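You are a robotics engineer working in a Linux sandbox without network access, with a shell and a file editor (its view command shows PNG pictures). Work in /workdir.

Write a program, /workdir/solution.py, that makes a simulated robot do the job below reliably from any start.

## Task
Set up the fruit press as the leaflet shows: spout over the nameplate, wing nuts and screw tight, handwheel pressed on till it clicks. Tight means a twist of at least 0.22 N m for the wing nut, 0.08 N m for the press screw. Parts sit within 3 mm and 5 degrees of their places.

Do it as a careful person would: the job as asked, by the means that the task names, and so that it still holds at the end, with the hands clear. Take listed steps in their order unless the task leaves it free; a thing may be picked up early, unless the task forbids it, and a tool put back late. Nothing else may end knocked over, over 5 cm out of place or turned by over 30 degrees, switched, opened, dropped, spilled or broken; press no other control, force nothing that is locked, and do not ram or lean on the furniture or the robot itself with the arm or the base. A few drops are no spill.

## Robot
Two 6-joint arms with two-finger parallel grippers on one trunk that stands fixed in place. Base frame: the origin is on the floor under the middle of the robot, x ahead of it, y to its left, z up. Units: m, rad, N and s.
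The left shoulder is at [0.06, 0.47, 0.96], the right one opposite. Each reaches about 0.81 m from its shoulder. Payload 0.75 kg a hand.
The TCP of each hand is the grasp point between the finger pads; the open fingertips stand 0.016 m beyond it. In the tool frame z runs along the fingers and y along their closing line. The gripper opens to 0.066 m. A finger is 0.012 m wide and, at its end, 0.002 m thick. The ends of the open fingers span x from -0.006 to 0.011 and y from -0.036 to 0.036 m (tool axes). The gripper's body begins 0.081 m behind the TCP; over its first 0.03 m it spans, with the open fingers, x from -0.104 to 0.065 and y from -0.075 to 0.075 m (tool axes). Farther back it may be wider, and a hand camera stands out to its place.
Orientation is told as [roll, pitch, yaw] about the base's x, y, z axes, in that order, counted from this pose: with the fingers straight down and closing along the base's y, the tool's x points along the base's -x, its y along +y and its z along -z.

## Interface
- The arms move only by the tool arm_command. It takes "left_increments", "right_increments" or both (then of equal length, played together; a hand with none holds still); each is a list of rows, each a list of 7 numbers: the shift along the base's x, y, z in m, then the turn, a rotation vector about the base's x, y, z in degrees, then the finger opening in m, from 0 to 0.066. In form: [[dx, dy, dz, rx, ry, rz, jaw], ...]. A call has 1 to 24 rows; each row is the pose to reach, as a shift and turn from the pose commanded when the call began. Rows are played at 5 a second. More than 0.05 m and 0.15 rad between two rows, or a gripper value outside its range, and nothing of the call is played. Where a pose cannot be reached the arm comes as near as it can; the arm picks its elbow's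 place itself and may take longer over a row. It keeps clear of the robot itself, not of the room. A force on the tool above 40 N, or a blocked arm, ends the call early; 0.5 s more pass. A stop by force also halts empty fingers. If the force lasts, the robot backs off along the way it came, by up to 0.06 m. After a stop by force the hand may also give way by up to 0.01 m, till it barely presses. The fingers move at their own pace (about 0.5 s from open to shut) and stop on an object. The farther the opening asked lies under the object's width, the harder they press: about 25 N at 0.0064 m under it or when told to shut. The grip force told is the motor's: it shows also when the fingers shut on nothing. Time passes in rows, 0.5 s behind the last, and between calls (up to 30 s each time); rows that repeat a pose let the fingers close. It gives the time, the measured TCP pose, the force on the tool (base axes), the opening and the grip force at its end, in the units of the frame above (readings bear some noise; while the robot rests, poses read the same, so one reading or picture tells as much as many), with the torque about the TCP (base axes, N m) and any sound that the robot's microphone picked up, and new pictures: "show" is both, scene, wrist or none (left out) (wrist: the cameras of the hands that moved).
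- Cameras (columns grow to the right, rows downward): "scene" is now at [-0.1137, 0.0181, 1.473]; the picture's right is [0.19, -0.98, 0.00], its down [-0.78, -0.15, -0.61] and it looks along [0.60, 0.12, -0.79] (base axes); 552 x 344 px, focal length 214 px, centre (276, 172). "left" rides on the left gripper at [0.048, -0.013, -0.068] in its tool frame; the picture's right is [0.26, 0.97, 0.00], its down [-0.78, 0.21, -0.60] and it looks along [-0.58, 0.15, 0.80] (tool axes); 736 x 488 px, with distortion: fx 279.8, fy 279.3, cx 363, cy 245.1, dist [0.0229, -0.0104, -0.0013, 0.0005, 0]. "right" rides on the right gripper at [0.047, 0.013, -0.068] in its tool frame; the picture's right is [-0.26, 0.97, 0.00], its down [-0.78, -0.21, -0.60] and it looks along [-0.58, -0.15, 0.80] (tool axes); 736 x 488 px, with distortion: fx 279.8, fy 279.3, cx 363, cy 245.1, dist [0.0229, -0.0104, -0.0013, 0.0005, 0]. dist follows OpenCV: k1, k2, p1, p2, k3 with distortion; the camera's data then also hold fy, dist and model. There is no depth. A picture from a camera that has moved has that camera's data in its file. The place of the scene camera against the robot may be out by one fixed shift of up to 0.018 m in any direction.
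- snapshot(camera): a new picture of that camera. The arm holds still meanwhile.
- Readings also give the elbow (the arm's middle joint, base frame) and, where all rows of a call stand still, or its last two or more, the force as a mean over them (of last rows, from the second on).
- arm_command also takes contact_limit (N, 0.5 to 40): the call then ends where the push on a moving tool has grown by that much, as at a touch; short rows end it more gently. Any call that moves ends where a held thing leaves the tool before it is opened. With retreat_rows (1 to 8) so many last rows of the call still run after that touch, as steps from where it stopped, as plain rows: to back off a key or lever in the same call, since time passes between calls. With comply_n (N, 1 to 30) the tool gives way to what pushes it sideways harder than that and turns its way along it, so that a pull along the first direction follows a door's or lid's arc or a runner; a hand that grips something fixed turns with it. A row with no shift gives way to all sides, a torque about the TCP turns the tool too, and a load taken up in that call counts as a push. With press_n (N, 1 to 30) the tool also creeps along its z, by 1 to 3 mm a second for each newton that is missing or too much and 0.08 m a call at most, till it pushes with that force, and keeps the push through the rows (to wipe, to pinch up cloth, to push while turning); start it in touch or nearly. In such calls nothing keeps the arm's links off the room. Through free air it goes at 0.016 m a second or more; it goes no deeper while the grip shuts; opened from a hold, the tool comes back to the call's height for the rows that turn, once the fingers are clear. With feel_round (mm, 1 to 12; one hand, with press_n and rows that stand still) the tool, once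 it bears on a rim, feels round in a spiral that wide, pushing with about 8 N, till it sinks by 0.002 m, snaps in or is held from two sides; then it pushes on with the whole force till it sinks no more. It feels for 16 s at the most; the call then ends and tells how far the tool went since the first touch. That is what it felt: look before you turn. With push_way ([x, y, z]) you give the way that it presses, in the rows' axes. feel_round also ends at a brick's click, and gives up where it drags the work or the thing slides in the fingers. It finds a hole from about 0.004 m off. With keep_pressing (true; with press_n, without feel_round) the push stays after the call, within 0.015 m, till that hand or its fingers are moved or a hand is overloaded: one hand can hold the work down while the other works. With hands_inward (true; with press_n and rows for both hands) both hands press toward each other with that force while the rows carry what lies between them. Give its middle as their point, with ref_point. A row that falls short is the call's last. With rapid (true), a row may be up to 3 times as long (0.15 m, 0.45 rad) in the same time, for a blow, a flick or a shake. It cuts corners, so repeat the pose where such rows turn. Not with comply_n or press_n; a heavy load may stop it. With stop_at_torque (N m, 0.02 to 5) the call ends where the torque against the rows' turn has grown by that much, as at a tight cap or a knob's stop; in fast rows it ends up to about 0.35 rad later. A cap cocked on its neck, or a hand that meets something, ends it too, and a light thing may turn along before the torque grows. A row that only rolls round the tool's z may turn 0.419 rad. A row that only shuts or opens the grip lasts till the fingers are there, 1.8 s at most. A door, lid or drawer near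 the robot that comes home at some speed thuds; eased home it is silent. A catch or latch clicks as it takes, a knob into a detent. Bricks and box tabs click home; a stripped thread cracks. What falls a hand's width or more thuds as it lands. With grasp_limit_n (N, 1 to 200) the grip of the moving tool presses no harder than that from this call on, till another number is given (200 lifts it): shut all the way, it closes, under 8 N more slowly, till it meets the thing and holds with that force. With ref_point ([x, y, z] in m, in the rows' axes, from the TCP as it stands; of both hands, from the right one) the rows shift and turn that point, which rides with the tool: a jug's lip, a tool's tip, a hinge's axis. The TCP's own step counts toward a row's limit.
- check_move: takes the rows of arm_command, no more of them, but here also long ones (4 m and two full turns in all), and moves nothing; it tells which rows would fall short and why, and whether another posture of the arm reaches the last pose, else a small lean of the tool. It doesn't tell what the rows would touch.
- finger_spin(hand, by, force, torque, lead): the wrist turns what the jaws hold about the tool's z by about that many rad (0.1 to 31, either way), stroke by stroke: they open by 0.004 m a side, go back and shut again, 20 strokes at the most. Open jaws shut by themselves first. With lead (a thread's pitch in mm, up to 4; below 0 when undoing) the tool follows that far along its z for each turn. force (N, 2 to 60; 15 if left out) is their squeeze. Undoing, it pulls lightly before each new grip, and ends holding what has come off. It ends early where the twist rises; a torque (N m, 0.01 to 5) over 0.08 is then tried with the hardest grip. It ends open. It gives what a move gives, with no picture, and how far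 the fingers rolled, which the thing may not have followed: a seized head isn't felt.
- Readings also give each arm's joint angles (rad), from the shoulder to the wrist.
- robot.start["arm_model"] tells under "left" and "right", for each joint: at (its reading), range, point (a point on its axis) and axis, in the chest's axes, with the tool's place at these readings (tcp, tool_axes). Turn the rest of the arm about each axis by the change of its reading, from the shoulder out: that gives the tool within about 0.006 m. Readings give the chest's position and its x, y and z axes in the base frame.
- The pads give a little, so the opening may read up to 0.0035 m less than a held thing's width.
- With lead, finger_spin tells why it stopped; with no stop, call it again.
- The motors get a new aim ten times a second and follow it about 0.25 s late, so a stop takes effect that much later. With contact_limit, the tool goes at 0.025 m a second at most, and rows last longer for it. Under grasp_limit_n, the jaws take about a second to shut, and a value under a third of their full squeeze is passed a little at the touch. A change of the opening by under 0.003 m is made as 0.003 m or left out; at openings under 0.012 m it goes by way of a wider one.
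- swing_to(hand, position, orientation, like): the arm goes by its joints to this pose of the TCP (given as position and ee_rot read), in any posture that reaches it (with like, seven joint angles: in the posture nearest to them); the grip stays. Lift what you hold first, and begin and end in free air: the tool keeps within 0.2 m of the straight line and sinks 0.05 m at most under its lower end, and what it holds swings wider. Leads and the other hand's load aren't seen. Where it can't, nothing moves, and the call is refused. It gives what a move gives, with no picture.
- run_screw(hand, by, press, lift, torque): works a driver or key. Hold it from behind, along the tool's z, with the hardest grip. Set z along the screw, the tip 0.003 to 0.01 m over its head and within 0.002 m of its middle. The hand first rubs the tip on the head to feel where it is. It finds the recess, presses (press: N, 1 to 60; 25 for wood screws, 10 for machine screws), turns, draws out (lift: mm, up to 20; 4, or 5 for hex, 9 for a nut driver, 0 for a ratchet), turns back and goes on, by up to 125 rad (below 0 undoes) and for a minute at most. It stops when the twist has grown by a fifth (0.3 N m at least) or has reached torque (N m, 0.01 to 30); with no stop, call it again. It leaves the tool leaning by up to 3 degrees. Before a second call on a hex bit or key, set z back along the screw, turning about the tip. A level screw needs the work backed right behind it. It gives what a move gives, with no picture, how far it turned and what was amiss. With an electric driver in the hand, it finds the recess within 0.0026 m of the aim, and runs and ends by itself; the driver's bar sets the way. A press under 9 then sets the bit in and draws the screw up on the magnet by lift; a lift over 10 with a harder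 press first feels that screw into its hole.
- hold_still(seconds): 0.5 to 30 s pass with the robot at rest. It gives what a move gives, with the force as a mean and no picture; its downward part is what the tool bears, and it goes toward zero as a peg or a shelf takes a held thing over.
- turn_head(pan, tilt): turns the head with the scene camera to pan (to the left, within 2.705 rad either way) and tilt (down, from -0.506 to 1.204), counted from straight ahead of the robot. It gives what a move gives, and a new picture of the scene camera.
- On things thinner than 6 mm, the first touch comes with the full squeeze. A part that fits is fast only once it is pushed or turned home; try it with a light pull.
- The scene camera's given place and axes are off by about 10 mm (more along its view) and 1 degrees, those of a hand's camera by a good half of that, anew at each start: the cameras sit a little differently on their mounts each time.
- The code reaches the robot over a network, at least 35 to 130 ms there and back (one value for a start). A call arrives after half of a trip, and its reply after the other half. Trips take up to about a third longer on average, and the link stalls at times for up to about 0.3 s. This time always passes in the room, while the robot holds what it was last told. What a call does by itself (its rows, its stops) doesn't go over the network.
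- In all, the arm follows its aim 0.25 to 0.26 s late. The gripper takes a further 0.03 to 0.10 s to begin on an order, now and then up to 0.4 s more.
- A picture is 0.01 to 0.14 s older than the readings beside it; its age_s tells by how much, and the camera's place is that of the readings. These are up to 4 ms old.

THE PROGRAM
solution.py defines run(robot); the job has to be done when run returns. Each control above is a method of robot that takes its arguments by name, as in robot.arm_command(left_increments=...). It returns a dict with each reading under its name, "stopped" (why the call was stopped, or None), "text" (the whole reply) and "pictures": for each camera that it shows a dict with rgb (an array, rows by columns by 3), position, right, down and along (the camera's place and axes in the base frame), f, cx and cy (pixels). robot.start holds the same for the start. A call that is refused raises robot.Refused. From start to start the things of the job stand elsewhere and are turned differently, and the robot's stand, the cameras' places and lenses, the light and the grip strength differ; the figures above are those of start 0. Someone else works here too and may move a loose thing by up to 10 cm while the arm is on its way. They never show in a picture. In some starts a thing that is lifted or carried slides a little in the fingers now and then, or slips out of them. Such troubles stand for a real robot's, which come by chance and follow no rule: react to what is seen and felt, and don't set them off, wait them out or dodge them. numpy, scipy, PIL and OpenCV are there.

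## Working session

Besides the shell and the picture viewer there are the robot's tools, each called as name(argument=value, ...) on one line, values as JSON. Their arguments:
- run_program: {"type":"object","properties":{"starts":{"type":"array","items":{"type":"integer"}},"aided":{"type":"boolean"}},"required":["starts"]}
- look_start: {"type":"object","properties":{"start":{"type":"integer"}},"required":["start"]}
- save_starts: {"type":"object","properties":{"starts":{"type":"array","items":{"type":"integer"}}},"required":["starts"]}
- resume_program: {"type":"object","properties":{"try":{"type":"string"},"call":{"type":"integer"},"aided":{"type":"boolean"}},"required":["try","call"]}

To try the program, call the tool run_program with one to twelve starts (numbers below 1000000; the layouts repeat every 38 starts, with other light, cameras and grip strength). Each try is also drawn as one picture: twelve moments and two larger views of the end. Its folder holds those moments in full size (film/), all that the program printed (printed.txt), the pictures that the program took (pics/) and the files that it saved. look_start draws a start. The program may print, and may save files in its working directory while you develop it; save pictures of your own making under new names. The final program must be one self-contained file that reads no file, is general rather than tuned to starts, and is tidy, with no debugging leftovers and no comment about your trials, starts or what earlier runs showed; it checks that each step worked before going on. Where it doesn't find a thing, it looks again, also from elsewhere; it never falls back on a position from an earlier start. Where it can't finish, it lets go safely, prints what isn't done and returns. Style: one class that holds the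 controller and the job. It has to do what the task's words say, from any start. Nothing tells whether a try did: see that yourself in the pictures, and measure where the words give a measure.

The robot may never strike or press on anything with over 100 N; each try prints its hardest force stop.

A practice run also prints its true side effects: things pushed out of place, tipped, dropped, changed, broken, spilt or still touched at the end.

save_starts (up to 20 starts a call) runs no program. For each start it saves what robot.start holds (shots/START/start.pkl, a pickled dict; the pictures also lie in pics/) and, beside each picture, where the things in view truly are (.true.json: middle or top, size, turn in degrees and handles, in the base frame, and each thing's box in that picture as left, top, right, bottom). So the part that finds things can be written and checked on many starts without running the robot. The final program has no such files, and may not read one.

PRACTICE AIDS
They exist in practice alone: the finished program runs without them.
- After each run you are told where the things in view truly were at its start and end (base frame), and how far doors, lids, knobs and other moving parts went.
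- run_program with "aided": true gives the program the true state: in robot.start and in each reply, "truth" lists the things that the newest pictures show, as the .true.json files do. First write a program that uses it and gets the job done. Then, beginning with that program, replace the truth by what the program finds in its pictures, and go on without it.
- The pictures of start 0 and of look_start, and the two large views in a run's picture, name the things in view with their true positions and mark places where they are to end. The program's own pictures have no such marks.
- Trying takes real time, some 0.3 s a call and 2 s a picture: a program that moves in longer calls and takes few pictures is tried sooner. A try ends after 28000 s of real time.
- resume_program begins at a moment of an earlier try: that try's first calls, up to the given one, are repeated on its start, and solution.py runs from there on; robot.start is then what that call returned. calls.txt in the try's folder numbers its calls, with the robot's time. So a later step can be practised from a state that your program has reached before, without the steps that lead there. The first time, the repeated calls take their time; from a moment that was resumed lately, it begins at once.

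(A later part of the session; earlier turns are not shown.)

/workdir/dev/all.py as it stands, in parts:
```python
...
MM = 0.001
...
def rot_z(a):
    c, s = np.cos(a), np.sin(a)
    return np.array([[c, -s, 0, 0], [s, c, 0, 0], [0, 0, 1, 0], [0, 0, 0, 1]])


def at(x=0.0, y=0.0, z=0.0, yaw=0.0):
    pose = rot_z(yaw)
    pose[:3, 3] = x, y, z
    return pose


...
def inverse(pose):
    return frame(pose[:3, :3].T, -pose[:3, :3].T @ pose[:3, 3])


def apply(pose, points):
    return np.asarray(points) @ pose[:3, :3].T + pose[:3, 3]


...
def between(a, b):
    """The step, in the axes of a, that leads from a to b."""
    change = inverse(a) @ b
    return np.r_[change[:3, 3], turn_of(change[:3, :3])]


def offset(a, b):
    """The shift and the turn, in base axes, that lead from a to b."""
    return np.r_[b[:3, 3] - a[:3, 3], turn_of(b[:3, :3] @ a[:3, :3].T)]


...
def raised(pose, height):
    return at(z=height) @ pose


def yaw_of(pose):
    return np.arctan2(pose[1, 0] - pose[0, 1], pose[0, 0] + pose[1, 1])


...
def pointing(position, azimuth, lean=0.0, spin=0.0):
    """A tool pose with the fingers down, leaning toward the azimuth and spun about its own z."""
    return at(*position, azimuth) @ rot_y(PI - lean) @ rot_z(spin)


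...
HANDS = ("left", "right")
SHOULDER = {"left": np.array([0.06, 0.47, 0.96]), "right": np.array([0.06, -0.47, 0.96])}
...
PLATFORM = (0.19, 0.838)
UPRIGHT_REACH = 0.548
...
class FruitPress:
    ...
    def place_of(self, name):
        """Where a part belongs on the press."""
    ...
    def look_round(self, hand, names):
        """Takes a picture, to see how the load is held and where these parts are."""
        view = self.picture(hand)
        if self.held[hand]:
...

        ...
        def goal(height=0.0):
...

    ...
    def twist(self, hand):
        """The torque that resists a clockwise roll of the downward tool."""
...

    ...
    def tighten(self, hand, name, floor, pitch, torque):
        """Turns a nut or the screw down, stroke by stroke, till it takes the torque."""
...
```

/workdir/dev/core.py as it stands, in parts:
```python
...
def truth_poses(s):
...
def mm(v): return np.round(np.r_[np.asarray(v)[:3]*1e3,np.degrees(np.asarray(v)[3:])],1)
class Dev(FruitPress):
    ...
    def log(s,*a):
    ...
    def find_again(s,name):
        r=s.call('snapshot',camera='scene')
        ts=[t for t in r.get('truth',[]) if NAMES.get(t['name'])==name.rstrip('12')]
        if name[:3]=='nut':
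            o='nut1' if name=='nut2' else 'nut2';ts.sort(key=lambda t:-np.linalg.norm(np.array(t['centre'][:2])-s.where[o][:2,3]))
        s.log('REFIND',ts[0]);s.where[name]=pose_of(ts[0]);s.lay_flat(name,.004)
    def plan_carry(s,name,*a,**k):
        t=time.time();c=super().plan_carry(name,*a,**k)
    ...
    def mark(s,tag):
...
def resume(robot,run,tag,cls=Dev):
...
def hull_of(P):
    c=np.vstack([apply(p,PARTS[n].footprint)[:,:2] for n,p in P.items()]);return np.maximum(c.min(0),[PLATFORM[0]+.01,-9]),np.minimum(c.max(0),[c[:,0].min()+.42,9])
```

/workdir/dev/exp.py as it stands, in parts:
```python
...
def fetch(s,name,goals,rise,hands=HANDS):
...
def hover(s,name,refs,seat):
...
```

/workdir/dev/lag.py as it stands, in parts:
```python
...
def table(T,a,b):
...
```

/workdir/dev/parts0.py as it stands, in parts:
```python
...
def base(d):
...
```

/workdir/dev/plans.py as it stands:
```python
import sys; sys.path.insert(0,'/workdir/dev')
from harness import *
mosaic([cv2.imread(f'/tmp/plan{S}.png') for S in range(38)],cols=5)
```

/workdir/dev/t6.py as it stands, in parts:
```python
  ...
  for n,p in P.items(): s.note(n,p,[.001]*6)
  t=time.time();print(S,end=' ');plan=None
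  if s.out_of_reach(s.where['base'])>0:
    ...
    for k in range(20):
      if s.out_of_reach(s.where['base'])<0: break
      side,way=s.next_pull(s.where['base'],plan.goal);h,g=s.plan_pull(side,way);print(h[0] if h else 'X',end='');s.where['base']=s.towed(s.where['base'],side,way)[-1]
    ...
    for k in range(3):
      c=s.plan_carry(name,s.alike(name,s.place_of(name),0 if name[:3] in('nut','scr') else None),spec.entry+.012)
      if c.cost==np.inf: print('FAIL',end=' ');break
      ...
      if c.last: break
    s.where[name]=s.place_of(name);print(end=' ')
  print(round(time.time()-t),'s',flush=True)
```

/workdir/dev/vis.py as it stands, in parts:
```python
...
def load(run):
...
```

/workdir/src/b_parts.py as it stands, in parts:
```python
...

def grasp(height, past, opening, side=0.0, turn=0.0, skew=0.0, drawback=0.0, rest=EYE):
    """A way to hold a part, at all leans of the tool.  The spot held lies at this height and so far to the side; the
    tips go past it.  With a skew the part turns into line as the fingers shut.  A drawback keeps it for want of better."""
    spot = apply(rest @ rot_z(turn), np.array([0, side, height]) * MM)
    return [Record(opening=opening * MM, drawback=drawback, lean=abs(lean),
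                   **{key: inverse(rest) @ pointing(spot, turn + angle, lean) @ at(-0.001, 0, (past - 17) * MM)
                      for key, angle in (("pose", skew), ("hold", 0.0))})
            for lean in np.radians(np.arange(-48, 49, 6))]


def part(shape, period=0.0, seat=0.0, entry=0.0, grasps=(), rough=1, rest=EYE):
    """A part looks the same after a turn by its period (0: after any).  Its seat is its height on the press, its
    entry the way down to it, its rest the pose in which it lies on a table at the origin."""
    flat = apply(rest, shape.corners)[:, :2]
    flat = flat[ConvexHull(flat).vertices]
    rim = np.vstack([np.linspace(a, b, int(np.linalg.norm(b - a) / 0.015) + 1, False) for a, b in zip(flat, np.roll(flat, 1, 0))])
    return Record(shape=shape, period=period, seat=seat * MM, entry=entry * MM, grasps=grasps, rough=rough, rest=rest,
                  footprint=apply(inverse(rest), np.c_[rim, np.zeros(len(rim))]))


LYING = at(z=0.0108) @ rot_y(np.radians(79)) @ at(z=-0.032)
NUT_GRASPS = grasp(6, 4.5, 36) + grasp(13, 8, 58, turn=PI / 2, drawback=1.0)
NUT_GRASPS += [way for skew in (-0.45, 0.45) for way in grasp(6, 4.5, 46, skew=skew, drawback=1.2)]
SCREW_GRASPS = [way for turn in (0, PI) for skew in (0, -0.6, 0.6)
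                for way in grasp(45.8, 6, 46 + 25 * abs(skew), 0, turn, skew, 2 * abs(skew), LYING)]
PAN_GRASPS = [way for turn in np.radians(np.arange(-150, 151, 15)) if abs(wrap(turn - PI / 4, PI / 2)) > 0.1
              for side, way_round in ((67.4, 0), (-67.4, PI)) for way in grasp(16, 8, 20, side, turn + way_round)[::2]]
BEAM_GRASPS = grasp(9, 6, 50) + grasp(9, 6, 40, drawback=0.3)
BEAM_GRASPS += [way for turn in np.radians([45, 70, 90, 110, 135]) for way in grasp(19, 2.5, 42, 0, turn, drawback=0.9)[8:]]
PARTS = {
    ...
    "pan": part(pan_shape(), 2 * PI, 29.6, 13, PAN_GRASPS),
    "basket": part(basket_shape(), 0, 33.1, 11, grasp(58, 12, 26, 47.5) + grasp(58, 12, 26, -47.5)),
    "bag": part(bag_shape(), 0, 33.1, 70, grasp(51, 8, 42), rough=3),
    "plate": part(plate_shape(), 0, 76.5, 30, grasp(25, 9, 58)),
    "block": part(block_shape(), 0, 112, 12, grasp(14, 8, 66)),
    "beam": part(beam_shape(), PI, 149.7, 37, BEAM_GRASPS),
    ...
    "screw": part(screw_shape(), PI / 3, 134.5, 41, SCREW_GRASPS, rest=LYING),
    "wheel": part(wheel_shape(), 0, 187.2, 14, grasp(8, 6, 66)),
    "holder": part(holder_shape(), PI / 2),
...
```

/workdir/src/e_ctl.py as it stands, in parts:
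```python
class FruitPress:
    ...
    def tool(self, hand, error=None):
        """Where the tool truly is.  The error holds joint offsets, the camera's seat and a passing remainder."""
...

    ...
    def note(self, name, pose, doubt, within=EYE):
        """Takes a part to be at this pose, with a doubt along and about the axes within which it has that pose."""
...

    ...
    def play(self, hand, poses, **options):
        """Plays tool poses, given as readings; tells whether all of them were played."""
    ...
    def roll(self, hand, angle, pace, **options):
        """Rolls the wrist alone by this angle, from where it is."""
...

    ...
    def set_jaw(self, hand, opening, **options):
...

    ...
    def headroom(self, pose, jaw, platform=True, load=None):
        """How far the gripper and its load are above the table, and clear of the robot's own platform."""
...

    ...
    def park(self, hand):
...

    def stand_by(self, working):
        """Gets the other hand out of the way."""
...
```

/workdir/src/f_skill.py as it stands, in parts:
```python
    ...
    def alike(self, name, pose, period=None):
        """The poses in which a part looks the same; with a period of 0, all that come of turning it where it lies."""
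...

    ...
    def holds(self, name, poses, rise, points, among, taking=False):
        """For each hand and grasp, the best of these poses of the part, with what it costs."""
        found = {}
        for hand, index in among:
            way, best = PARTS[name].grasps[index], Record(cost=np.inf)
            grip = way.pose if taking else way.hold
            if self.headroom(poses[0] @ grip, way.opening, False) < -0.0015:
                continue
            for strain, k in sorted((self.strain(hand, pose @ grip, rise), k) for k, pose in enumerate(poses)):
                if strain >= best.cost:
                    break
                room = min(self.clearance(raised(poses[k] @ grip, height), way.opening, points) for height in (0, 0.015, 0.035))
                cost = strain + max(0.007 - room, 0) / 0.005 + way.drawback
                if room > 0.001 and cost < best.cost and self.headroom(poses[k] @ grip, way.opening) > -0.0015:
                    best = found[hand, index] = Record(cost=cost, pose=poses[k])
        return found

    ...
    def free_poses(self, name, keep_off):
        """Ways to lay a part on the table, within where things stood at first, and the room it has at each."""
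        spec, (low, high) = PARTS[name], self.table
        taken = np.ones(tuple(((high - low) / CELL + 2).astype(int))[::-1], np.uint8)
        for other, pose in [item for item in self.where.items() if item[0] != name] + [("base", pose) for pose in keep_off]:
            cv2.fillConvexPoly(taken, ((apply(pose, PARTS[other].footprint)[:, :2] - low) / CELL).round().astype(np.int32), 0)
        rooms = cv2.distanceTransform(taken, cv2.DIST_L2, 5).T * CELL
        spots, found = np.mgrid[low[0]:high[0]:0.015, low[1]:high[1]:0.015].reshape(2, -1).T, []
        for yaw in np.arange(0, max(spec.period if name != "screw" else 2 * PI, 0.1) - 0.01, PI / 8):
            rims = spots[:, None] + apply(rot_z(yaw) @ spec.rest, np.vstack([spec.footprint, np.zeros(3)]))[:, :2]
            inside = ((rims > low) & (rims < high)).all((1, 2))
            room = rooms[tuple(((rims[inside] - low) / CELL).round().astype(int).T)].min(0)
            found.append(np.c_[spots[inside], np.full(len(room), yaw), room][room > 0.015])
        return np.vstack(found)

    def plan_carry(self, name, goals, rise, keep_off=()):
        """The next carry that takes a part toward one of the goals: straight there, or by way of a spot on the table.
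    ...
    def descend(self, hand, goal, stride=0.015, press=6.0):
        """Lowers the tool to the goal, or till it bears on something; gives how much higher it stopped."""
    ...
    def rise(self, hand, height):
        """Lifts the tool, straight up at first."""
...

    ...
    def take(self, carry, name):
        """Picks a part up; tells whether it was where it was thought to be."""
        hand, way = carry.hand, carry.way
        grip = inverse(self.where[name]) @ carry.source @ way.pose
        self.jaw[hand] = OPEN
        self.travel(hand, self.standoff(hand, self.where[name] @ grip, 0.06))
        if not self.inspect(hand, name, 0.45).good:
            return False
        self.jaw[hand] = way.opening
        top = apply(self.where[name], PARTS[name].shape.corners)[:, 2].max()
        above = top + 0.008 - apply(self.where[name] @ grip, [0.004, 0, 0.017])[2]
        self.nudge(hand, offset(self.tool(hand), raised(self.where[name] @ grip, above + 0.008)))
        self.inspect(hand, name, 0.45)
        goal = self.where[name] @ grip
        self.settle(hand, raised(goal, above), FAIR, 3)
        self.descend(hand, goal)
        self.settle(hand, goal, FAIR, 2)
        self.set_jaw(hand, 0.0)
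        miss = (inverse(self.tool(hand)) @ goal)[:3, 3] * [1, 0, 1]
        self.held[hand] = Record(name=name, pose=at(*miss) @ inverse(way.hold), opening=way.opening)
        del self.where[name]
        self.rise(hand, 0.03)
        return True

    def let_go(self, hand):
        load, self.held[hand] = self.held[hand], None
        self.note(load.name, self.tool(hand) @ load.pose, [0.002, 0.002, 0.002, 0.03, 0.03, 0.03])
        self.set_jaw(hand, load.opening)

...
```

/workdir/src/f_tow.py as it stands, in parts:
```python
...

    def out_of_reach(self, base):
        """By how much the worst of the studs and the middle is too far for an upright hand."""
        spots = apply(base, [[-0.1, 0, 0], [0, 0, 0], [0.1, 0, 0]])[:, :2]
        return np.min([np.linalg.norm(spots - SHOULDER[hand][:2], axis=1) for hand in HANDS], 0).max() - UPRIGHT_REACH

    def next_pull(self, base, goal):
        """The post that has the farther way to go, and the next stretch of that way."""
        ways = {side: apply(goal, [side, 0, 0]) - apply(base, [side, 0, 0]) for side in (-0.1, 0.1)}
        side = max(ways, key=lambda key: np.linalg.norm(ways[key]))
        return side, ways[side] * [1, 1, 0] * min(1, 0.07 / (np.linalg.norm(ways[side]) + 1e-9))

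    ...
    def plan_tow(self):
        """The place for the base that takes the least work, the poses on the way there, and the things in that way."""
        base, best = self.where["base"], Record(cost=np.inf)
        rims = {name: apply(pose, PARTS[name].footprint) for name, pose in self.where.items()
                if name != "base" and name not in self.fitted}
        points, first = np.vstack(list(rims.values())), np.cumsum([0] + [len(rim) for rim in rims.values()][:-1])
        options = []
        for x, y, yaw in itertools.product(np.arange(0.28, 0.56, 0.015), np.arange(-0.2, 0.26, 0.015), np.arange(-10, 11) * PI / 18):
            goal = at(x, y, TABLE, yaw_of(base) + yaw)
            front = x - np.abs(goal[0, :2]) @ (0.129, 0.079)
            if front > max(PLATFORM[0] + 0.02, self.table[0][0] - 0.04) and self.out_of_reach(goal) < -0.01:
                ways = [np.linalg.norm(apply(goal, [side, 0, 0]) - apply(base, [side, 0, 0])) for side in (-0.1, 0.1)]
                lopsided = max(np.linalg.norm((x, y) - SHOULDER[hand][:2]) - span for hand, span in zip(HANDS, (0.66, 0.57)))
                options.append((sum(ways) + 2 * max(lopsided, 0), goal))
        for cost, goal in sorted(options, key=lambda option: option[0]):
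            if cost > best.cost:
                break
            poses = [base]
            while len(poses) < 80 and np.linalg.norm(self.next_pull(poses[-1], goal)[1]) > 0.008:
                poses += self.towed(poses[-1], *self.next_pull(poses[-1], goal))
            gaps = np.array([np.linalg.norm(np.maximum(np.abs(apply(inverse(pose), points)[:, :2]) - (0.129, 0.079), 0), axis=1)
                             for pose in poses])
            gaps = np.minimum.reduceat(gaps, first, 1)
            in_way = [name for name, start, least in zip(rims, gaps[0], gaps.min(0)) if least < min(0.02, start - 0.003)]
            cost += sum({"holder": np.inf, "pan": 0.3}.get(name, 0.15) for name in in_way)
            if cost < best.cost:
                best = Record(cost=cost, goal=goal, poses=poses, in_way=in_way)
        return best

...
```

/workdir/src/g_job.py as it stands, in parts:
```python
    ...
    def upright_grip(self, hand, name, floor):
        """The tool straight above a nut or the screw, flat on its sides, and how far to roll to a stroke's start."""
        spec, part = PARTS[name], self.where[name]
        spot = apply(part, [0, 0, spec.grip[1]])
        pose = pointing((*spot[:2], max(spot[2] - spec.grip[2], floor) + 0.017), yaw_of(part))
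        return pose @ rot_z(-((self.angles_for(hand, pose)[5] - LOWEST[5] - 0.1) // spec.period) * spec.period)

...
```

View /workdir/dev/v.png

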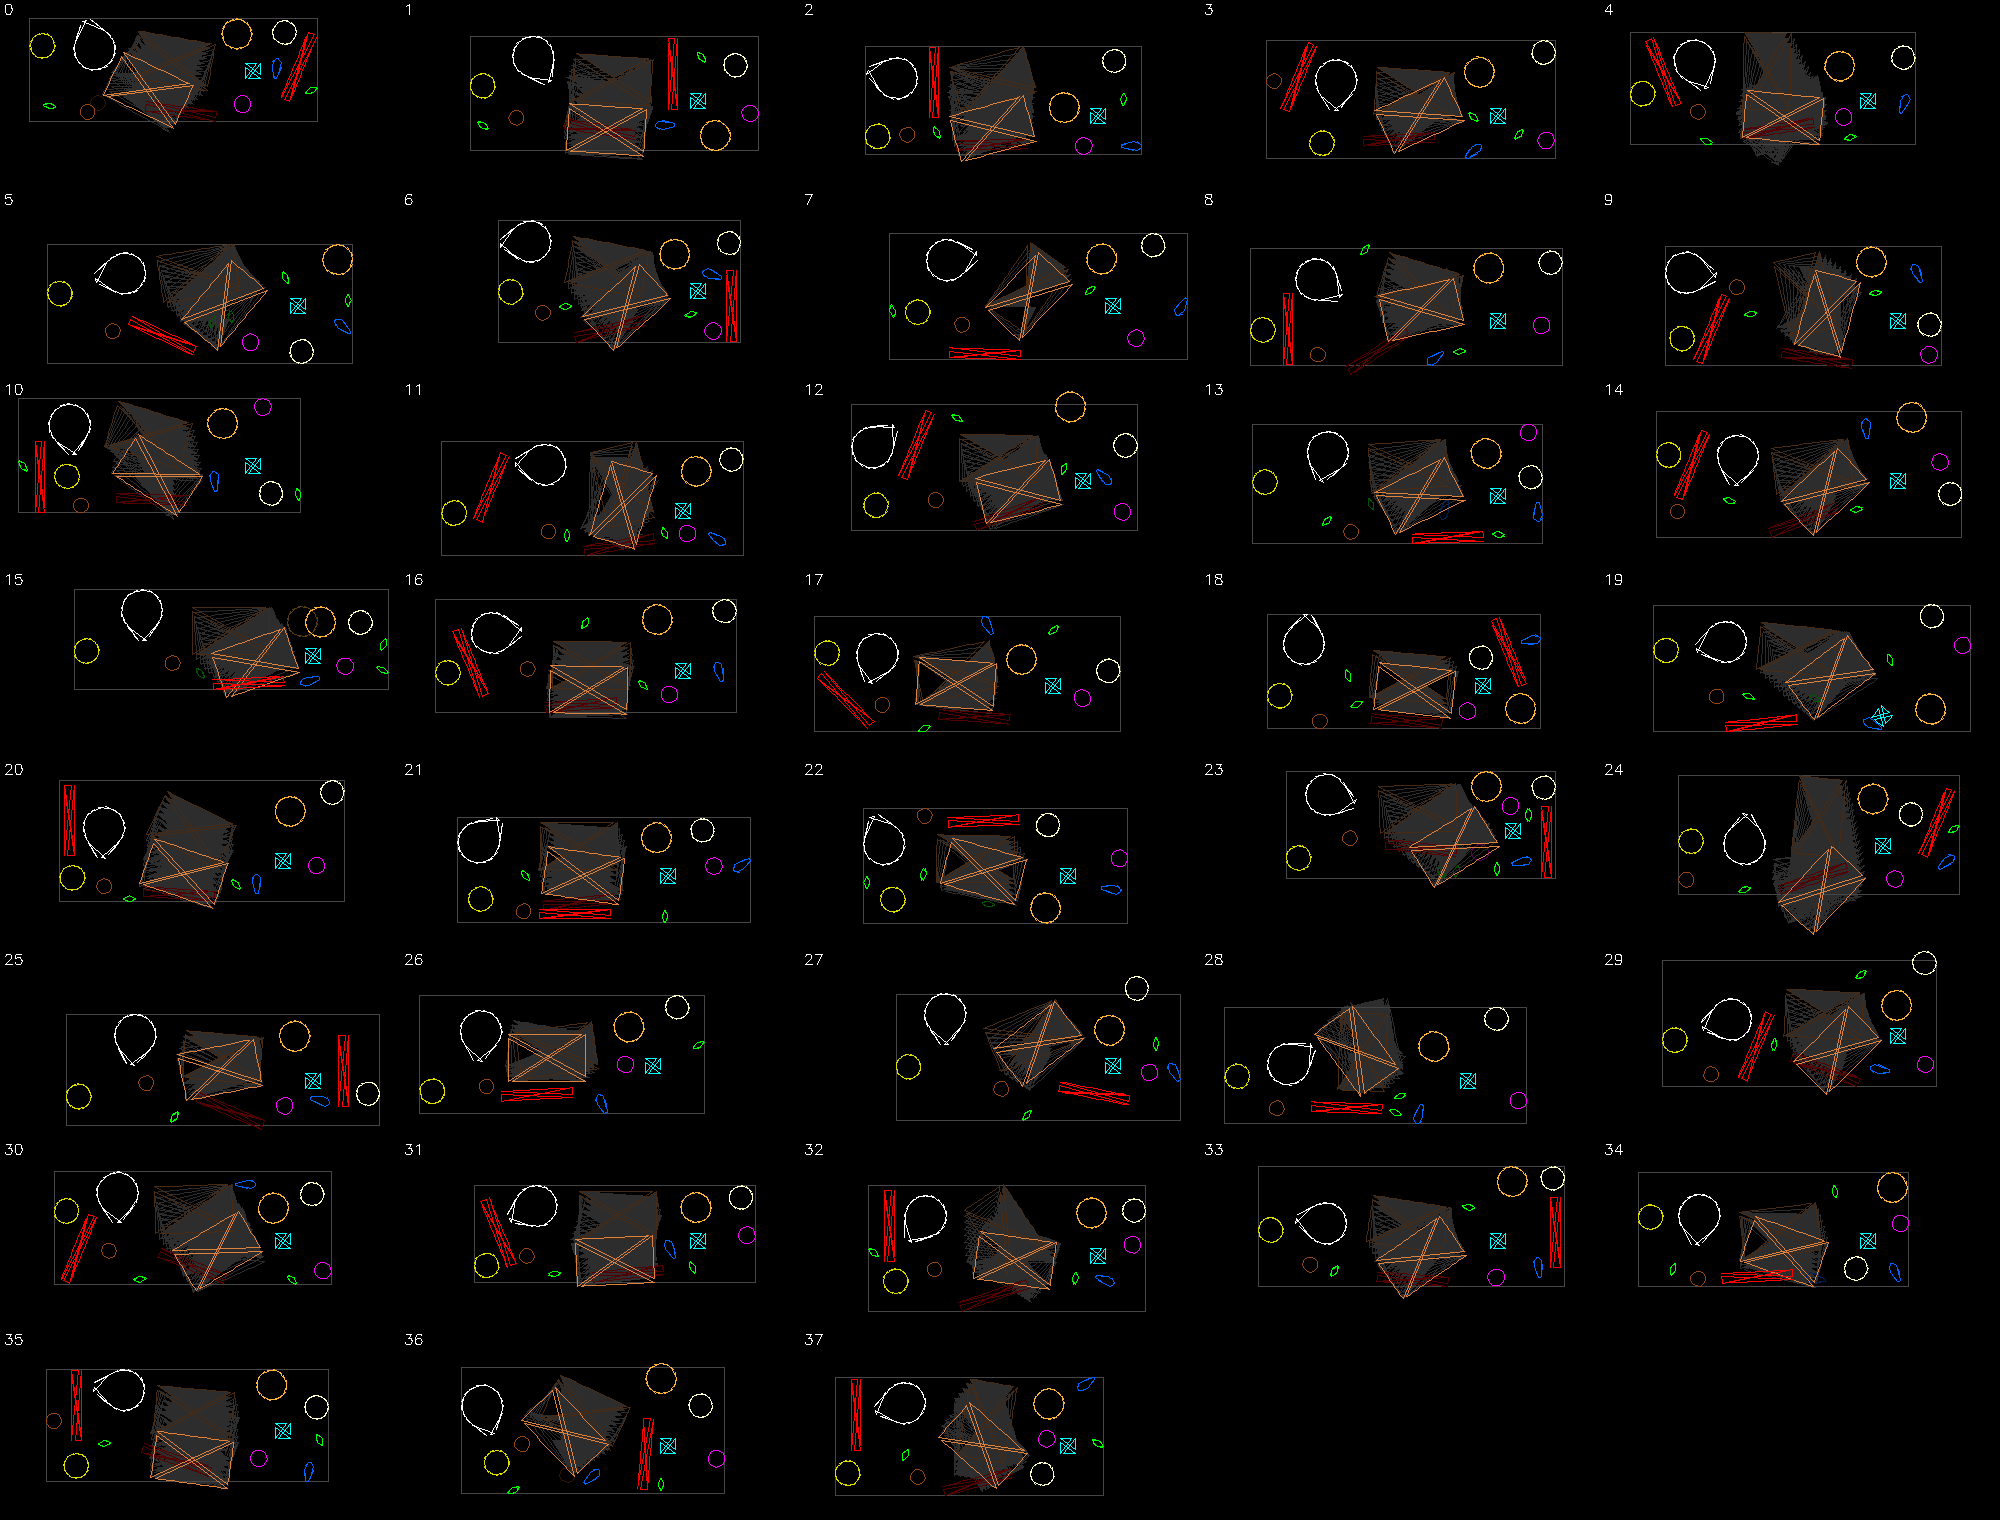

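```bash
cd /workdir; grep -h "hold bag\|hold plate\|hold block\|hold beam\|hold basket\|hold pan" runs/018_start94/dev.txt runs/019_start94/dev.txt | awk '{print $3,$NF}' | sort | uniq -c; python3 - <<'EOF'
p='src/b_parts.py';t=open(p).read()
t=t.replace("np.roll(flat, 1, 0)","np.roll(flat, -1, 0)")
t=t.replace("np.arange(-48, 49, 6)","np.arange(-48, 67, 6)")
t=t.replace("def grasp(height, past, opening, side=0.0,","def grasp(height, past, openings, side=0.0,")
t=t.replace('''    """A way to hold a part, at all leans of the tool.  The spot held lies at this height and so far to the side; the
    tips go past it.  With a skew the part turns into line as the fingers shut.  A drawback keeps it for want of better."""''',
'''    """A way to hold a part, at all leans of the tool.  The spot held lies at this height and so far to the side, and
    the tips go past it; there is an opening to take and one to let go.  With a skew the part turns into line as the
    fingers shut.  A drawback keeps the grasp for want of a better one."""''')
t=t.replace("Record(opening=opening * MM, drawback","Record(opening=openings[0] * MM, release=openings[1] * MM, drawback")
t=t.replace("grasp(6, 4.5, 36) + grasp(13, 8, 58, turn","grasp(6, 4.5, (36, 30)) + grasp(13, 8, (58, 52), turn")
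t=t.replace("grasp(6, 4.5, 46, skew","grasp(6, 4.5, (46, 36), skew")
t=t.replace("grasp(45.8, 6, 46 + 25 * abs(skew), 0,","grasp(45.8, 6, (46 + 25 * abs(skew), 40), 0,")
t=t.replace("grasp(16, 8, 20, side","grasp(16, 8, (20, 14), side")
t=t.replace("grasp(9, 6, 50) + grasp(9, 6, 40, drawback=0.3)","grasp(9, 6, (50, 42)) + grasp(9, 6, (40, 40), drawback=0.3)")
t=t.replace("grasp(19, 2.5, 42, 0,","grasp(19, 2.5, (42, 38), 0,")
t=t.replace("grasp(58, 12, 26, 47.5) + grasp(58, 12, 26, -47.5)","grasp(58, 12, (26, 18), 47.5) + grasp(58, 12, (26, 18), -47.5)")
t=t.replace("grasp(51, 8, 42)","grasp(51, 6, (42, 30))").replace("grasp(25, 9, 58)","grasp(25, 7, (58, 50))").replace("grasp(14, 8, 66)","grasp(14, 8, (66, 60))").replace("grasp(8, 6, 66)","grasp(8, 6, (66, 66))")
open(p,'w').write(t)
p='src/f_skill.py';t=open(p).read()
t=t.replace('''            grip = way.pose if taking else way.hold
            if self.headroom(poses[0] @ grip, way.opening, False) < -0.0015:''','''            grip, jaw = (way.pose, way.opening) if taking else (way.hold, way.release)
            if self.headroom(poses[0] @ grip, jaw, False) < -0.0015:''')
t=t.replace("height), way.opening, points)","height), jaw, points)").replace("self.headroom(poses[k] @ grip, way.opening)","self.headroom(poses[k] @ grip, jaw)")
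t=t.replace("opening=way.opening)","release=way.release)").replace("self.set_jaw(hand, load.opening)","self.set_jaw(hand, load.release)")
t=t.replace("inside = ((rims > low) & (rims < high)).all((1, 2))","inside = ((rims > low) & (rims < high)).all((1, 2)) & ((spots > low + 0.05) & (spots < high - (0, 0.05))).all(1)")
open(p,'w').write(t)
p='src/f_tow.py';t=open(p).read()
t=t.replace('''        side = max(ways, key=lambda key: np.linalg.norm(ways[key]))
''','''        side = max(ways, key=lambda key: (self.span(apply(base, [key, 0, 0])) < 0.73, np.linalg.norm(ways[key])))
''')
t=t.replace('''        spots = apply(base, [[-0.1, 0, 0], [0, 0, 0], [0.1, 0, 0]])[:, :2]
        return np.min([np.linalg.norm(spots - SHOULDER[hand][:2], axis=1) for hand in HANDS], 0).max() - UPRIGHT_REACH
''','''        return max(self.span(apply(base, [side, 0, 0])) for side in (-0.1, 0.0, 0.1)) - UPRIGHT_REACH

    def overhang(self, base):
        """By how much the base stands too far to the front."""
        front = base[0, 3] - np.abs(base[0, :2]) @ (0.129, 0.079)
        return max(PLATFORM[0] + 0.015 - front, self.table[0][0] + 0.065 - base[0, 3])
''')
t=t.replace('''    def out_of_reach(''','''    def span(self, point, hands=HANDS):
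        return min(np.hypot(*(point - SHOULDER[hand])[:2]) for hand in hands)

    def out_of_reach(''')
t=t.replace('''            front = x - np.abs(goal[0, :2]) @ (0.129, 0.079)
            if front > max(PLATFORM[0] + 0.02, self.table[0][0] - 0.04) and self.out_of_reach(goal) < -0.01:''','''            if self.overhang(goal) < 0 and self.out_of_reach(goal) < -0.01:''')
t=t.replace('''                lopsided = max(np.linalg.norm((x, y) - SHOULDER[hand][:2]) - span for hand, span in zip(HANDS, (0.66, 0.57)))
                options.append((sum(ways) + 2 * max(lopsided, 0), goal))''','''                lopsided = max(self.span(goal[:3, 3], [hand]) - span for hand, span in zip(HANDS, (0.62, 0.58)))
                options.append((0.5 * sum(ways) + 6 * max(lopsided, 0) + 0.1 * goal[0, 0] ** 2, goal))''')
t=t.replace('''            gaps = np.array(''','''            if np.linalg.norm(offset(poses[-1], goal)[:2]) > 0.01 or max(map(self.overhang, poses)) > 0.012:
                continue
            gaps = np.array(''')
open(p,'w').write(t)
p='dev/core.py';t=open(p).read()
t=t.replace("np.maximum(c.min(0),[PLATFORM[0]+.01,-9]),np.minimum(c.max(0),[c[:,0].min()+.42,9])","np.maximum(c.min(0)-.03,[PLATFORM[0]+.01,-9]),np.minimum(c.max(0)+.03,[c[:,0].min()+.40,9])")
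open(p,'w').write(t)
p='dev/t6.py';t=open(p).read()
t=t.replace("if s.out_of_reach(s.where['base'])<0: break","if s.out_of_reach(s.where['base'])<0 and np.linalg.norm(s.next_pull(s.where['base'],plan.goal)[1])<.025: break")
t=t.replace("c=s.plan_carry(name,s.alike(name,s.place_of(name),0 if name[:3] in('nut','scr') else None),spec.entry+.012)","""places=[s.place_of(name)] if name[:3]!='nut' else [s.where['base']@at(x,0,spec.seat) for x in studs]
      c=s.plan_carry(name,[raised(q,.007*(name=='bag')) for p in places for q in s.alike(name,p,0 if name[:3] in('nut','scr') else None)],spec.entry+.012)""")
t=t.replace("    s.where[name]=s.place_of(name);print(end=' ')","""    if name[:3]=='nut':
      x=min(studs,key=lambda x:np.linalg.norm(apply(s.where['base'],[x,0,0])-s.where[name][:3,3]));studs.remove(x);s.where[name]=s.where['base']@at(x,0,spec.seat)
    else: s.where[name]=s.place_of(name)
    print(end=' ')""").replace("plan=None","plan=None;studs=[-.1,.1]")
open(p,'w').write(t)
EOF
sh dev/both.sh dev/t6.py; python3 dev/plans.py
```

```text
      4 bag 0.0173
      4 basket 0.0065
      7 beam 0.0317
      4 block 0.0482
      4 pan 0.0036
      4 plate 0.041
0 tow [-165   -4  -40] beam>1.2 lrrl | pan l1.2 basket r2.0 bag r3.2 plate l0.2 block l0.0 beam l0.2 nut1 l1.0 nut2 r1.5 screw r2.5 wheel r1.9 10 s
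1 tow [-162   68    0] beam>1.2 rrrl | pan l0.2 basket r0.1 bag r0.4 plate l0.0 block l0.0 beam r0.5 nut1 l1.1 nut2 r1.0 screw r2.1 wheel r0.6 10 s
2 tow [-164    1  -20] beam>1.1 rlll | pan l0.1 basket r0.1 bag r0.5 plate l0.0 block l0.0 beam l0.1 nut1 l2.5 nut2 r2.7 screw r2.0 wheel r0.7 11 s
3 tow [-87  -3   0] beam>1.1 rr | pan l0.3 basket r0.0 bag r0.1 plate l0.9 block l0.8 beam l1.8 nut1 r3.0 nut2 r2.3 screw r2.0 wheel r0.2 10 s
4 tow [-190  -85   50] beam>1.1 llrll | pan l0.3 basket r0.1 bag r0.3 plate l0.0 block l0.0 beam l0.1 nut1 l1.0 nut2 r1.3 screw r2.0 wheel r0.6 11 s
5 tow [-120  -56   10] beam>1.1 nut1>1.1 nut2>1.1 lrr | pan l1.5 basket r0.1 bag r0.0 plate l1.1 block l0.9 beam l2.1>l1.0 nut1 r0.9 nut2 r1.8 screw r2.1 wheel r0.2 13 s
6 tow [-172  -41   80] beam>1.1 llllrl | pan l1.5>l0.3 basket r0.1 bag r0.0 plate l0.9 block l0.8 beam r0.1 nut1 l1.0 nut2 r1.6 screw r7.6*>r2.3 wheel r0.1 13 s
7 tow [-73  41 -40] beam>3.1 rlr | pan l1.2 basket r0.1 bag r0.0 plate l1.0 block l1.1 beam r0.1 nut1 l1.1 nut2 r1.6 screw r1.9 wheel r0.3 11 s
8 tow [-76  16  20] beam>2.0 rr | pan l0.3 basket r0.1 bag r0.0 plate l1.0 block l1.0 beam l1.1 nut1 l2.2 nut2 r4.3*>r1.1 screw r6.7*>r1.9 wheel r0.2 13 s
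9 tow [-65 -17  60] beam>3.5 llrlr | pan l0.3 basket r0.0 bag r0.1 plate l0.7 block l0.4 beam l1.1 nut1 l1.2 nut2 r1.1 screw r2.0 wheel r0.8 11 s
10 tow [-215 -116   10] beam>1.1 screw>1.5 lllll | pan l0.3 basket r1.9 bag r1.1 plate l0.0 block l0.0 beam l0.1 nut1 l1.0 nut2 r1.0 screw r2.0 wheel r2.7 10 s
11 tow [-64  40  60] beam>3.2 rrrr | pan l0.2 basket r0.0 bag r0.1 plate l0.7 block l0.6 beam r0.1 nut1 l1.2 nut2 r5.0*>r1.0 screw FAIL  wheel r0.0 13 s
12 tow [-137  -56    0] beam>1.2 lrrr | pan l0.1 basket r1.4 bag r0.0 plate l0.9 block l0.8 beam l1.5 nut1 l6.1*>l1.0 nut2 r3.3 screw r1.9 wheel r0.0 12 s
13 tow [-114  -22    0] nut1>1.2 screw>1.2 rrrr | pan l0.3 basket r0.0 bag r0.0 plate l0.9 block l0.9 beam r0.3 nut1 l1.0 nut2 r1.2 screw r1.9 wheel r0.0 11 s
14 tow [-139   66  -20] beam>1.0 rlrl | pan l0.3 basket r0.1 bag r0.4 plate l0.0 block l0.0 beam l0.1 nut1 l1.1 nut2 r1.2 screw r4.5 wheel r0.4 11 s
15 tow [-150   -6   40] beam>1.1 nut1>2.1 rrlr | pan l4.7>l2.5 basket r0.1 bag r0.0 plate FAIL  block FAIL  beam r0.2 nut1 r1.0 nut2 r1.0 screw r2.1 wheel r0.0 12 s
16 tow [-111   12    0] beam>1.2 llr | pan l0.1 basket r0.5 bag r0.6 plate l0.0 block l0.0 beam l0.1 nut1 r4.7*>r1.0 nut2 l6.9*>l1.0 screw r1.9 wheel r0.9 14 s
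17 tow [ -90 -121  -10] basket>1.0 beam>1.1 lll | pan l0.1 basket r0.1 bag r0.5 plate l0.0 block l0.0 beam l0.1 nut1 l1.0 nut2 r2.8 screw l11.7*>l2.0 wheel r0.6 14 s
18 tow [-41 -18   0] beam>1.1 lr | pan l0.5 basket r0.0 bag r0.1 plate l0.9 block l0.9 beam l1.1 nut1 l1.1 nut2 l4.5>l2.8 screw r2.0 wheel r1.3 12 s
19 tow [-132  -59   10] beam>1.1 nut2>1.0 lrr | pan l1.2 basket r0.0 bag r0.1 plate l1.1 block l0.9 beam l1.1 nut1 l1.2 nut2 r1.0 screw r5.3*>r1.8 wheel r0.2 11 s
20 tow [-195   -3   30] beam>1.1 nut2>1.0 lllrl | pan l0.3 basket r0.1 bag r0.7 plate l0.0 block l0.0 beam l0.1 nut1 l1.2 nut2 r1.0 screw r2.0 wheel r0.6 10 s
21 tow [-141  -45    0] beam>1.0 llll | pan l0.2 basket r0.1 bag r0.2 plate l0.0 block l0.0 beam l0.1 nut1 l1.1 nut2 r1.1 screw r2.0 wheel r0.6 10 s
22 tow [-143  -27  -10] nut2>1.1 lllr | pan l0.3 basket r0.2 bag r0.5 plate l0.0 block l0.4 beam l3.3* nut1 l1.0 nut2 l1.3 screw r2.0 wheel r0.5 12 s
23 tow [-191  160  -50] block>1.1 beam>1.8 rrrrlrl | pan l4.5>l1.3 basket r1.8 bag FAIL  plate l0.0 block l0.0 beam r2.4 nut1 r1.5 nut2 FAIL  screw r2.1 wheel r1.9 11 s
24 tow [-209   13  -80] beam>1.1 rrrrlr | pan l0.2 basket r0.7 bag r0.0 plate l0.8 block l0.9 beam r0.1 nut1 l1.2 nut2 r1.1 screw r1.9 wheel r0.0 9 s
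25 tow [-40  25   0] beam>2.9 rr | pan l0.3 basket r0.0 bag r0.0 plate l0.9 block l0.9 beam r0.1 nut1 l2.3 screw r2.4 wheel r0.0 9 s
26 tow [ -93 -119  -20] beam>1.1 screw>1.1 wheel>1.0 lll | pan l0.1 basket r0.2 bag r0.5 plate l0.0 block l0.0 beam l0.1 nut1 r1.2 screw r2.0 wheel r0.6 12 s
27 tow [-113   45    0] block>1.0 rr | pan l0.6 basket r0.1 bag r0.4 plate l1.1 block r0.0 beam r0.3 nut1 r2.9 nut2 r1.8 screw r1.8 wheel r0.3 11 s
28 tow [-88 -99 -70] basket>1.0 beam>2.3 nut1>3.6 nut2>1.0 lllll | pan l0.2 basket r0.1 bag r0.2 plate l0.0 block l0.2 beam l0.0 nut1 r1.0 nut2 l1.0 screw FAIL  wheel r0.7 14 s
29 tow [-183   29    0] beam>4.1 nut1>1.3 lrrr | pan l1.1 basket r0.0 bag r2.1 plate l0.9 block l0.9 beam l2.1 nut1 l1.1 nut2 r6.6*>r1.0 screw r2.1 wheel r0.3 11 s
30 tow [-168  -71    0] beam>1.2 lrrr | pan l0.3 basket r0.0 bag r0.0 plate l0.7 block l0.9 beam l1.1 nut1 l1.1 nut2 r1.0 screw r7.5*>r1.9 wheel r0.4 10 s
31 tow [-149    9    0] beam>1.1 rrrr | pan l1.2>l0.1 basket r0.0 bag r0.0 plate l0.9 block l0.8 beam r0.1 nut1 l1.3 nut2 r1.0 screw r3.5 wheel r0.0 11 s
32 tow [-101  -32   50] beam>1.1 llrr | pan l0.4 basket r0.0 bag r0.1 plate l0.9 block l0.9 beam l1.1 nut1 l1.1 nut2 r1.1 screw r1.9 wheel r0.0 10 s
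33 tow [-116  -23   10] beam>1.1 lrr | pan l0.1 basket r0.1 bag r0.5 plate l0.9 block l0.9 beam r0.1 nut1 l1.0 nut2 r1.2 screw r1.8 wheel r0.0 10 s
34 tow [-125  -40  -10] beam>1.8 screw>1.1 lll | pan l0.1 basket r0.1 bag r0.5 plate l0.0 block l0.0 beam l0.1 nut1 l1.0 nut2 r2.8 screw r1.9 wheel r0.5 11 s
35 tow [-153    5    0] beam>1.1 rllr | pan l1.2 basket r0.1 bag r0.2 plate l0.0 block l0.1 beam l0.1 nut1 l1.1 nut2 r1.0 screw r2.0 wheel r0.5 11 s
36 tow [-152  -23   20] block>1.0 screw>1.1 lllr | pan l0.3 basket r0.4 bag r0.5 plate l0.0 block l0.0 beam r3.0* nut1 l1.3 nut2 r1.1 screw l1.9 wheel r0.6 14 s
37 tow [-124  -17   80] bag>1.0 beam>1.0 rrlllll | pan l0.5 basket r0.0 bag r0.3 plate l0.0 block l0.0 beam l0.1 nut1 l1.0 nut2 r1.1 screw r2.3 wheel r0.5 13 s
```

```bash
cd /workdir; cat > solution.py <<'EOF'
import sys; sys.path.insert(0,'/workdir/dev')
from exp import *
def run(robot):
    s=resume(robot,'025','nt');h='left';s.fitted=[];s.table=hull_of(truth_poses(18));s.play(h,[s.aim[h]@rot_z(.2*k/4) for k in range(1,5)]+[s.aim[h]@rot_z(.2)]*2);s.log(s.twist(h));s.roll(h,0,.1)
    s.set_jaw(h,.054);s.note('nut1',s.place_of('nut1')@rot_z(np.radians(105+94)),[.001]*3+[.02,.02,.2]);s.rise(h,.05);s.look_round(h,['base','nut1']);s.park(h)
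    name='nut2';spec=PARTS[name]
    plan=s.fetch(name,s.alike(name,s.place_of(name),0),spec.entry+.012);h=plan.hand
    goal=s.hover(h,name,inverse(s.place_of(name))@plan.goal,['base','beam'])
    s.log('short',s.descend(h,goal(.005),.007));s.look_round(h,[]);s.let_go(h);s.rise(h,.05);s.look_round(h,['base','beam',name]);s.log('AT',mm(between(s.place_of(name),s.where[name])))
    s.stand_by('right')
    s.mark('n2on');h='right'
    s.tighten(h,name,s.place_of(name)[2,3]+.0055,.00125,.36)
    s.rise(h,.05);s.look_round(h,['base','beam',name]);s.log('AT',mm(between(s.place_of(name),s.where[name])));s.park(h);s.mark('n2')
    name='screw';spec=PARTS[name]
    plan=s.fetch(name,s.alike(name,s.place_of(name),0),spec.entry+.012);h=plan.hand
    s.mark('sheld')
    goal=s.hover(h,name,inverse(s.place_of(name))@plan.goal,['base','beam']);s.mark('sh')
    s.log('short',s.descend(h,goal(.015),.007));s.look_round(h,[]);s.mark('sd')
EOF
```

```text
(no output)
```

resume_program(try="025_start94", call=409, aided=true)

```text
start 94: the program crashed; ended at 657 s after 65 calls; force stops 0; side effects: none; picture: runs/028_start94/film.png
truly, at the start (base frame, m): press base middle [0.426, -0.032, 0.833], turned -95.0 degrees; juice pan middle [0.551, 0.318, 0.752], turned 83.0 degrees; slatted basket middle [0.321, -0.402, 0.775], turned 116.0 degrees; apple pulp bag middle [0.491, -0.27, 0.77], turned -98.0 degrees; pressing plate middle [0.364, 0.401, 0.763], turned -83.0 degrees; thrust block middle [0.279, 0.267, 0.753], turned 10.0 degrees; press beam middle [0.28, -0.022, 0.752], turned -94.0 degrees; wing nut middle [0.431, 0.173, 0.75], turned -161.0 degrees; wing nut middle [0.335, 0.144, 0.75], turned -70.0 degrees; press screw middle [0.549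, -0.436, 0.751], turned 102.0 degrees; handwheel middle [0.313, -0.225, 0.75], turned -46.0 degrees; screw holder middle [0.396, -0.275, 0.765], turned -90.0 degrees; fruit press leaflet middle [0.707, -0.029, 0.873], turned -91.0 degrees
truly, at the end (base frame, m): press base middle [0.425, -0.032, 0.833], turned -94.0 degrees; juice pan middle [0.411, -0.032, 0.782], turned -94.0 degrees; slatted basket middle [0.425, -0.032, 0.809], turned -154.0 degrees; apple pulp bag middle [0.427, -0.031, 0.804], turned -110.0 degrees; pressing plate middle [0.426, -0.032, 0.839], turned -170.0 degrees; thrust block middle [0.426, -0.032, 0.865], turned 70.0 degrees; press beam middle [0.426, -0.031, 0.902], turned -94.0 degrees; wing nut middle [0.433, 0.068, 0.916], turned 104.0 degrees; wing nut middle [0.418, -0.131, 0.923], turned 160.0 degrees; press screw middle [0.549, -0.436, 0.751], turned 102.0 degrees; handwheel middle [0.313, -0.225, 0.75], turned -46.0 degrees; screw holder middle [0.396, -0.275, 0.765], turned -90.0 degrees; fruit press leaflet middle [0.707, -0.029, 0.873], turned -91.0 degrees
mark n2on 474; Traceback (most recent call last):
  File "<frozen runpy>", line 203, in _run_module_as_main
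  File "<frozen runpy>", line 88, in _run_code
  File "solution.py", line 12, in run
    s.tighten(h,name,s.place_of(name)[2,3]+.0055,.00125,.36)
    ~~~~~~~~~^^^^^^^^^^^^^^^^^^^^^^^^^^^^^^^^^^^^^^^^^^^^^^^
  File "/workdir/dev/all.py", line 1202, in tighten
    self.travel(hand, self.standoff(hand, self.upright_grip(hand, name, floor), 0.045))
                                          ~~~~~~~~~~~~~~~~~^^^^^^^^^^^^^^^^^^^
  File "/workdir/dev/all.py", line 1194, in upright_grip
    spot = apply(part, [0, 0, spec.grip[1]])
                              ^^^^^^^^^
AttributeError: 'types.SimpleNamespace' object has no attribute 'grip'
```

```bash
cd /workdir; cut -c1-170 runs/028_start94/dev.txt | grep -v "settle True 0"; python3 - <<'EOF'
p='src/g_job.py';t=open(p).read()
t=t.replace('''        spec, part = PARTS[name], self.where[name]
        spot = apply(part, [0, 0, spec.grip[1]])
        pose = pointing((*spot[:2], max(spot[2] - spec.grip[2], floor) + 0.017), yaw_of(part))
''','''        spec, part = PARTS[name], self.where[name]
        spot = apply(part, [0, 0, 0.046 if name == "screw" else 0.007])
        pose = pointing((*spot[:2], max(spot[2] - 0.005, floor) + 0.017), yaw_of(part) + PI / 6 * (name == "screw"))
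''')
open(p,'w').write(t)
t=open('solution.py').read()
i=t.index("    s=resume");j=t.index("    s.tighten")
open('solution.py','w').write(t[:i]+"    s=resume(robot,'028','n2on');h='right';name='nut2'\n"+t[j:])
EOF
```

```text
410 0.31
415 sight left base 0.75 53 1.8 True [-1.5 -0.1  0.3]
415 sight left nut1 0.86 84 0.6 True [-0.1 -0.2  0.6]
416 PLAN nut2 left [0.28 0.03] 2.86 lean 6.0 drawback 0.0 1.5 s
418 sight left nut2 0.83 97 0.5 True [ 1.2  0.5 -0.4]
420 sight left nut2 0.84 97 0.4 True [ 0.1 -0.1 -0.2]
421 settle True 1 [-0.7 -1.4 10.  -0.1  0.  -0.2] -> [ 0.3 -0.4  0.5 -0.2 -0.1 -0.3]
426 descend 5 [ 0.   0.  -0.7 -0.1  0.1  0.2] [-2.5  2.8  2.2]
429 hold nut2 0.86 79 [-0.6  0.2  0.1  0.4 -0.5 -0.2] w 0.0166
431 hold nut2 0.86 79 [-0.1 -0.   0.1 -0.2  0.2  0. ] w 0.0166
434 descend 3 [ 0.6 -0.   0.4  0.1  0.1  0.1] [-1.   3.7  1.4]
438 descend 4 [-0.7  0.3 12.2  0.1  0.2 -0.2] [-1.9  4.1  9.2]
442 sight left nut2 0.78 98 0.2 True [ 0.2  0.3 -0.2]
442 PLAN nut2 right last 1.0 lean 0.0 drawback 0.0 1.0 s
445 sight right nut2 0.82 98 0.6 True [-0.3 -0.8 -0.5]
447 sight right nut2 0.81 96 0.2 True [ 0.1  0.  -0.2]
449 settle True 2 [ 2.  -1.4  8.1  0.4 -0.4  0.1] -> [ 1.3 -0.3 -0.8  0.1 -0.2  0.1]
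451 descend 2 [-1.7 -1.8 -0.7 -0.7  0.4 -0.2] [-1.1 -6.2  2.1]
453 settle True 2 [-1.7 -1.8 -0.7 -0.7  0.4 -0.2] -> [-0.3  0.6  0.  -0.2  0.2 -0.1]
456 hold nut2 0.83 76 [ 0.2 -0.3 -0.6 -0.2  0.2 -0.3] w 0.0166
458 hold nut2 0.81 76 [ 0.  -0.   0.  -0.3 -0.8  0.4] w 0.0166
458 sight right base 0.98 94 1.0 True [-0.3  0.1  0.3]
458 sight right beam 0.72 107 1.2 True [0.2 0.  0.1]
462 descend 4 [-0.1 -0.1  0.3 -0.1 -0.1 -0.1] [-0.9 -1.3  0.1]
463 hold nut2 0.76 76 [ 0.2  0.1 -0.2  0.4 -0.2 -0. ] w 0.0166
463 sight right base 0.98 65 0.5 True [ 0.1  0.2 -0.1]
463 sight right beam 0.71 103 0.5 True [ 0.  -0.  -0.1]
465 descend 2 [-0.1 -0.2  0.3  0.  -0.1 -0.1] [0.7 0.9 1.7]
469 descend 4 [ 0.5 -0.   1.3 -0.2  0.1 -0. ] [ 1.4  0.1 11. ]
469 short 0.0012622267579724955
470 hold nut2 0.79 62 [ 0.   0.  -0.3  1.   0.5 -0.1] w 0.0166
474 sight right base 0.95 92 0.6 True [-0.4 -0.2  0.1]
474 sight right beam 0.68 112 0.4 True [ 0.1  0.  -0.1]
474 sight right nut2 0.74 81 0.6 True [-0.4 -0.3  0.8]
474 AT [ 0.3  0.2  6.7 -0.1  0.3 75. ]
474 MARK n2on
```

resume_program(try="028_start94", call=474, aided=true)

```text
start 94: the program crashed; ended at 924 s after 212 calls; force stops 0; side effects: none; picture: runs/029_start94/film.png
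truly, at the start (base frame, m): press base middle [0.426, -0.032, 0.833], turned -95.0 degrees; juice pan middle [0.551, 0.318, 0.752], turned 83.0 degrees; slatted basket middle [0.321, -0.402, 0.775], turned 116.0 degrees; apple pulp bag middle [0.491, -0.27, 0.77], turned -98.0 degrees; pressing plate middle [0.364, 0.401, 0.763], turned -83.0 degrees; thrust block middle [0.279, 0.267, 0.753], turned 10.0 degrees; press beam middle [0.28, -0.022, 0.752], turned -94.0 degrees; wing nut middle [0.431, 0.173, 0.75], turned -161.0 degrees; wing nut middle [0.335, 0.144, 0.75], turned -70.0 degrees; press screw middle [0.549, -0.436, 0.751], turned 102.0 degrees; handwheel middle [0.313, -0.225, 0.75], turned -46.0 degrees; screw holder middle [0.396, -0.275, 0.765], turned -90.0 degrees; fruit press leaflet middle [0.707, -0.029, 0.873], turned -91.0 degrees
truly, at the end (base frame, m): press base middle [0.425, -0.032, 0.833], turned -94.0 degrees; juice pan middle [0.411, -0.032, 0.782], turned -94.0 degrees; slatted basket middle [0.425, -0.033, 0.809], turned -154.0 degrees; apple pulp bag middle [0.427, -0.031, 0.804], turned -110.0 degrees; pressing plate middle [0.426, -0.033, 0.839], turned -170.0 degrees; thrust block middle [0.426, -0.032, 0.865], turned 70.0 degrees; press beam middle [0.426, -0.032, 0.902], turned -94.0 degrees; wing nut middle [0.433, 0.068, 0.916], turned 104.0 degrees; wing nut middle [0.418, -0.132, 0.919], turned 35.0 degrees; press screw middle [0.549, -0.436, 0.751], turned 102.0 degrees; handwheel middle [0.313, -0.225, 0.75], turned -46.0 degrees; screw holder middle [0.396, -0.275, 0.765], turned -90.0 degrees; fruit press leaflet middle [0.707, -0.029, 0.873], turned -91.0 degrees
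Traceback (most recent call last):
  File "solution.py", line 5, in run
    s.tighten(h,name,s.place_of(name)[2,3]+.0055,.00125,.36)
    ~~~~~~~~~^^^^^^^^^^^^^^^^^^^^^^^^^^^^^^^^^^^^^^^^^^^^^^^
  File "/workdir/dev/all.py", line 1226, in tighten
    need(False, f"the {name} does not get tight")
    ~~~~^^^^^^^^^^^^^^^^^^^^^^^^^^^^^^^^^^^^^^^^^
  File "/workdir/dev/all.py", line 27, in need
    raise RuntimeError(trouble)
RuntimeError: the nut2 does not get tight
```

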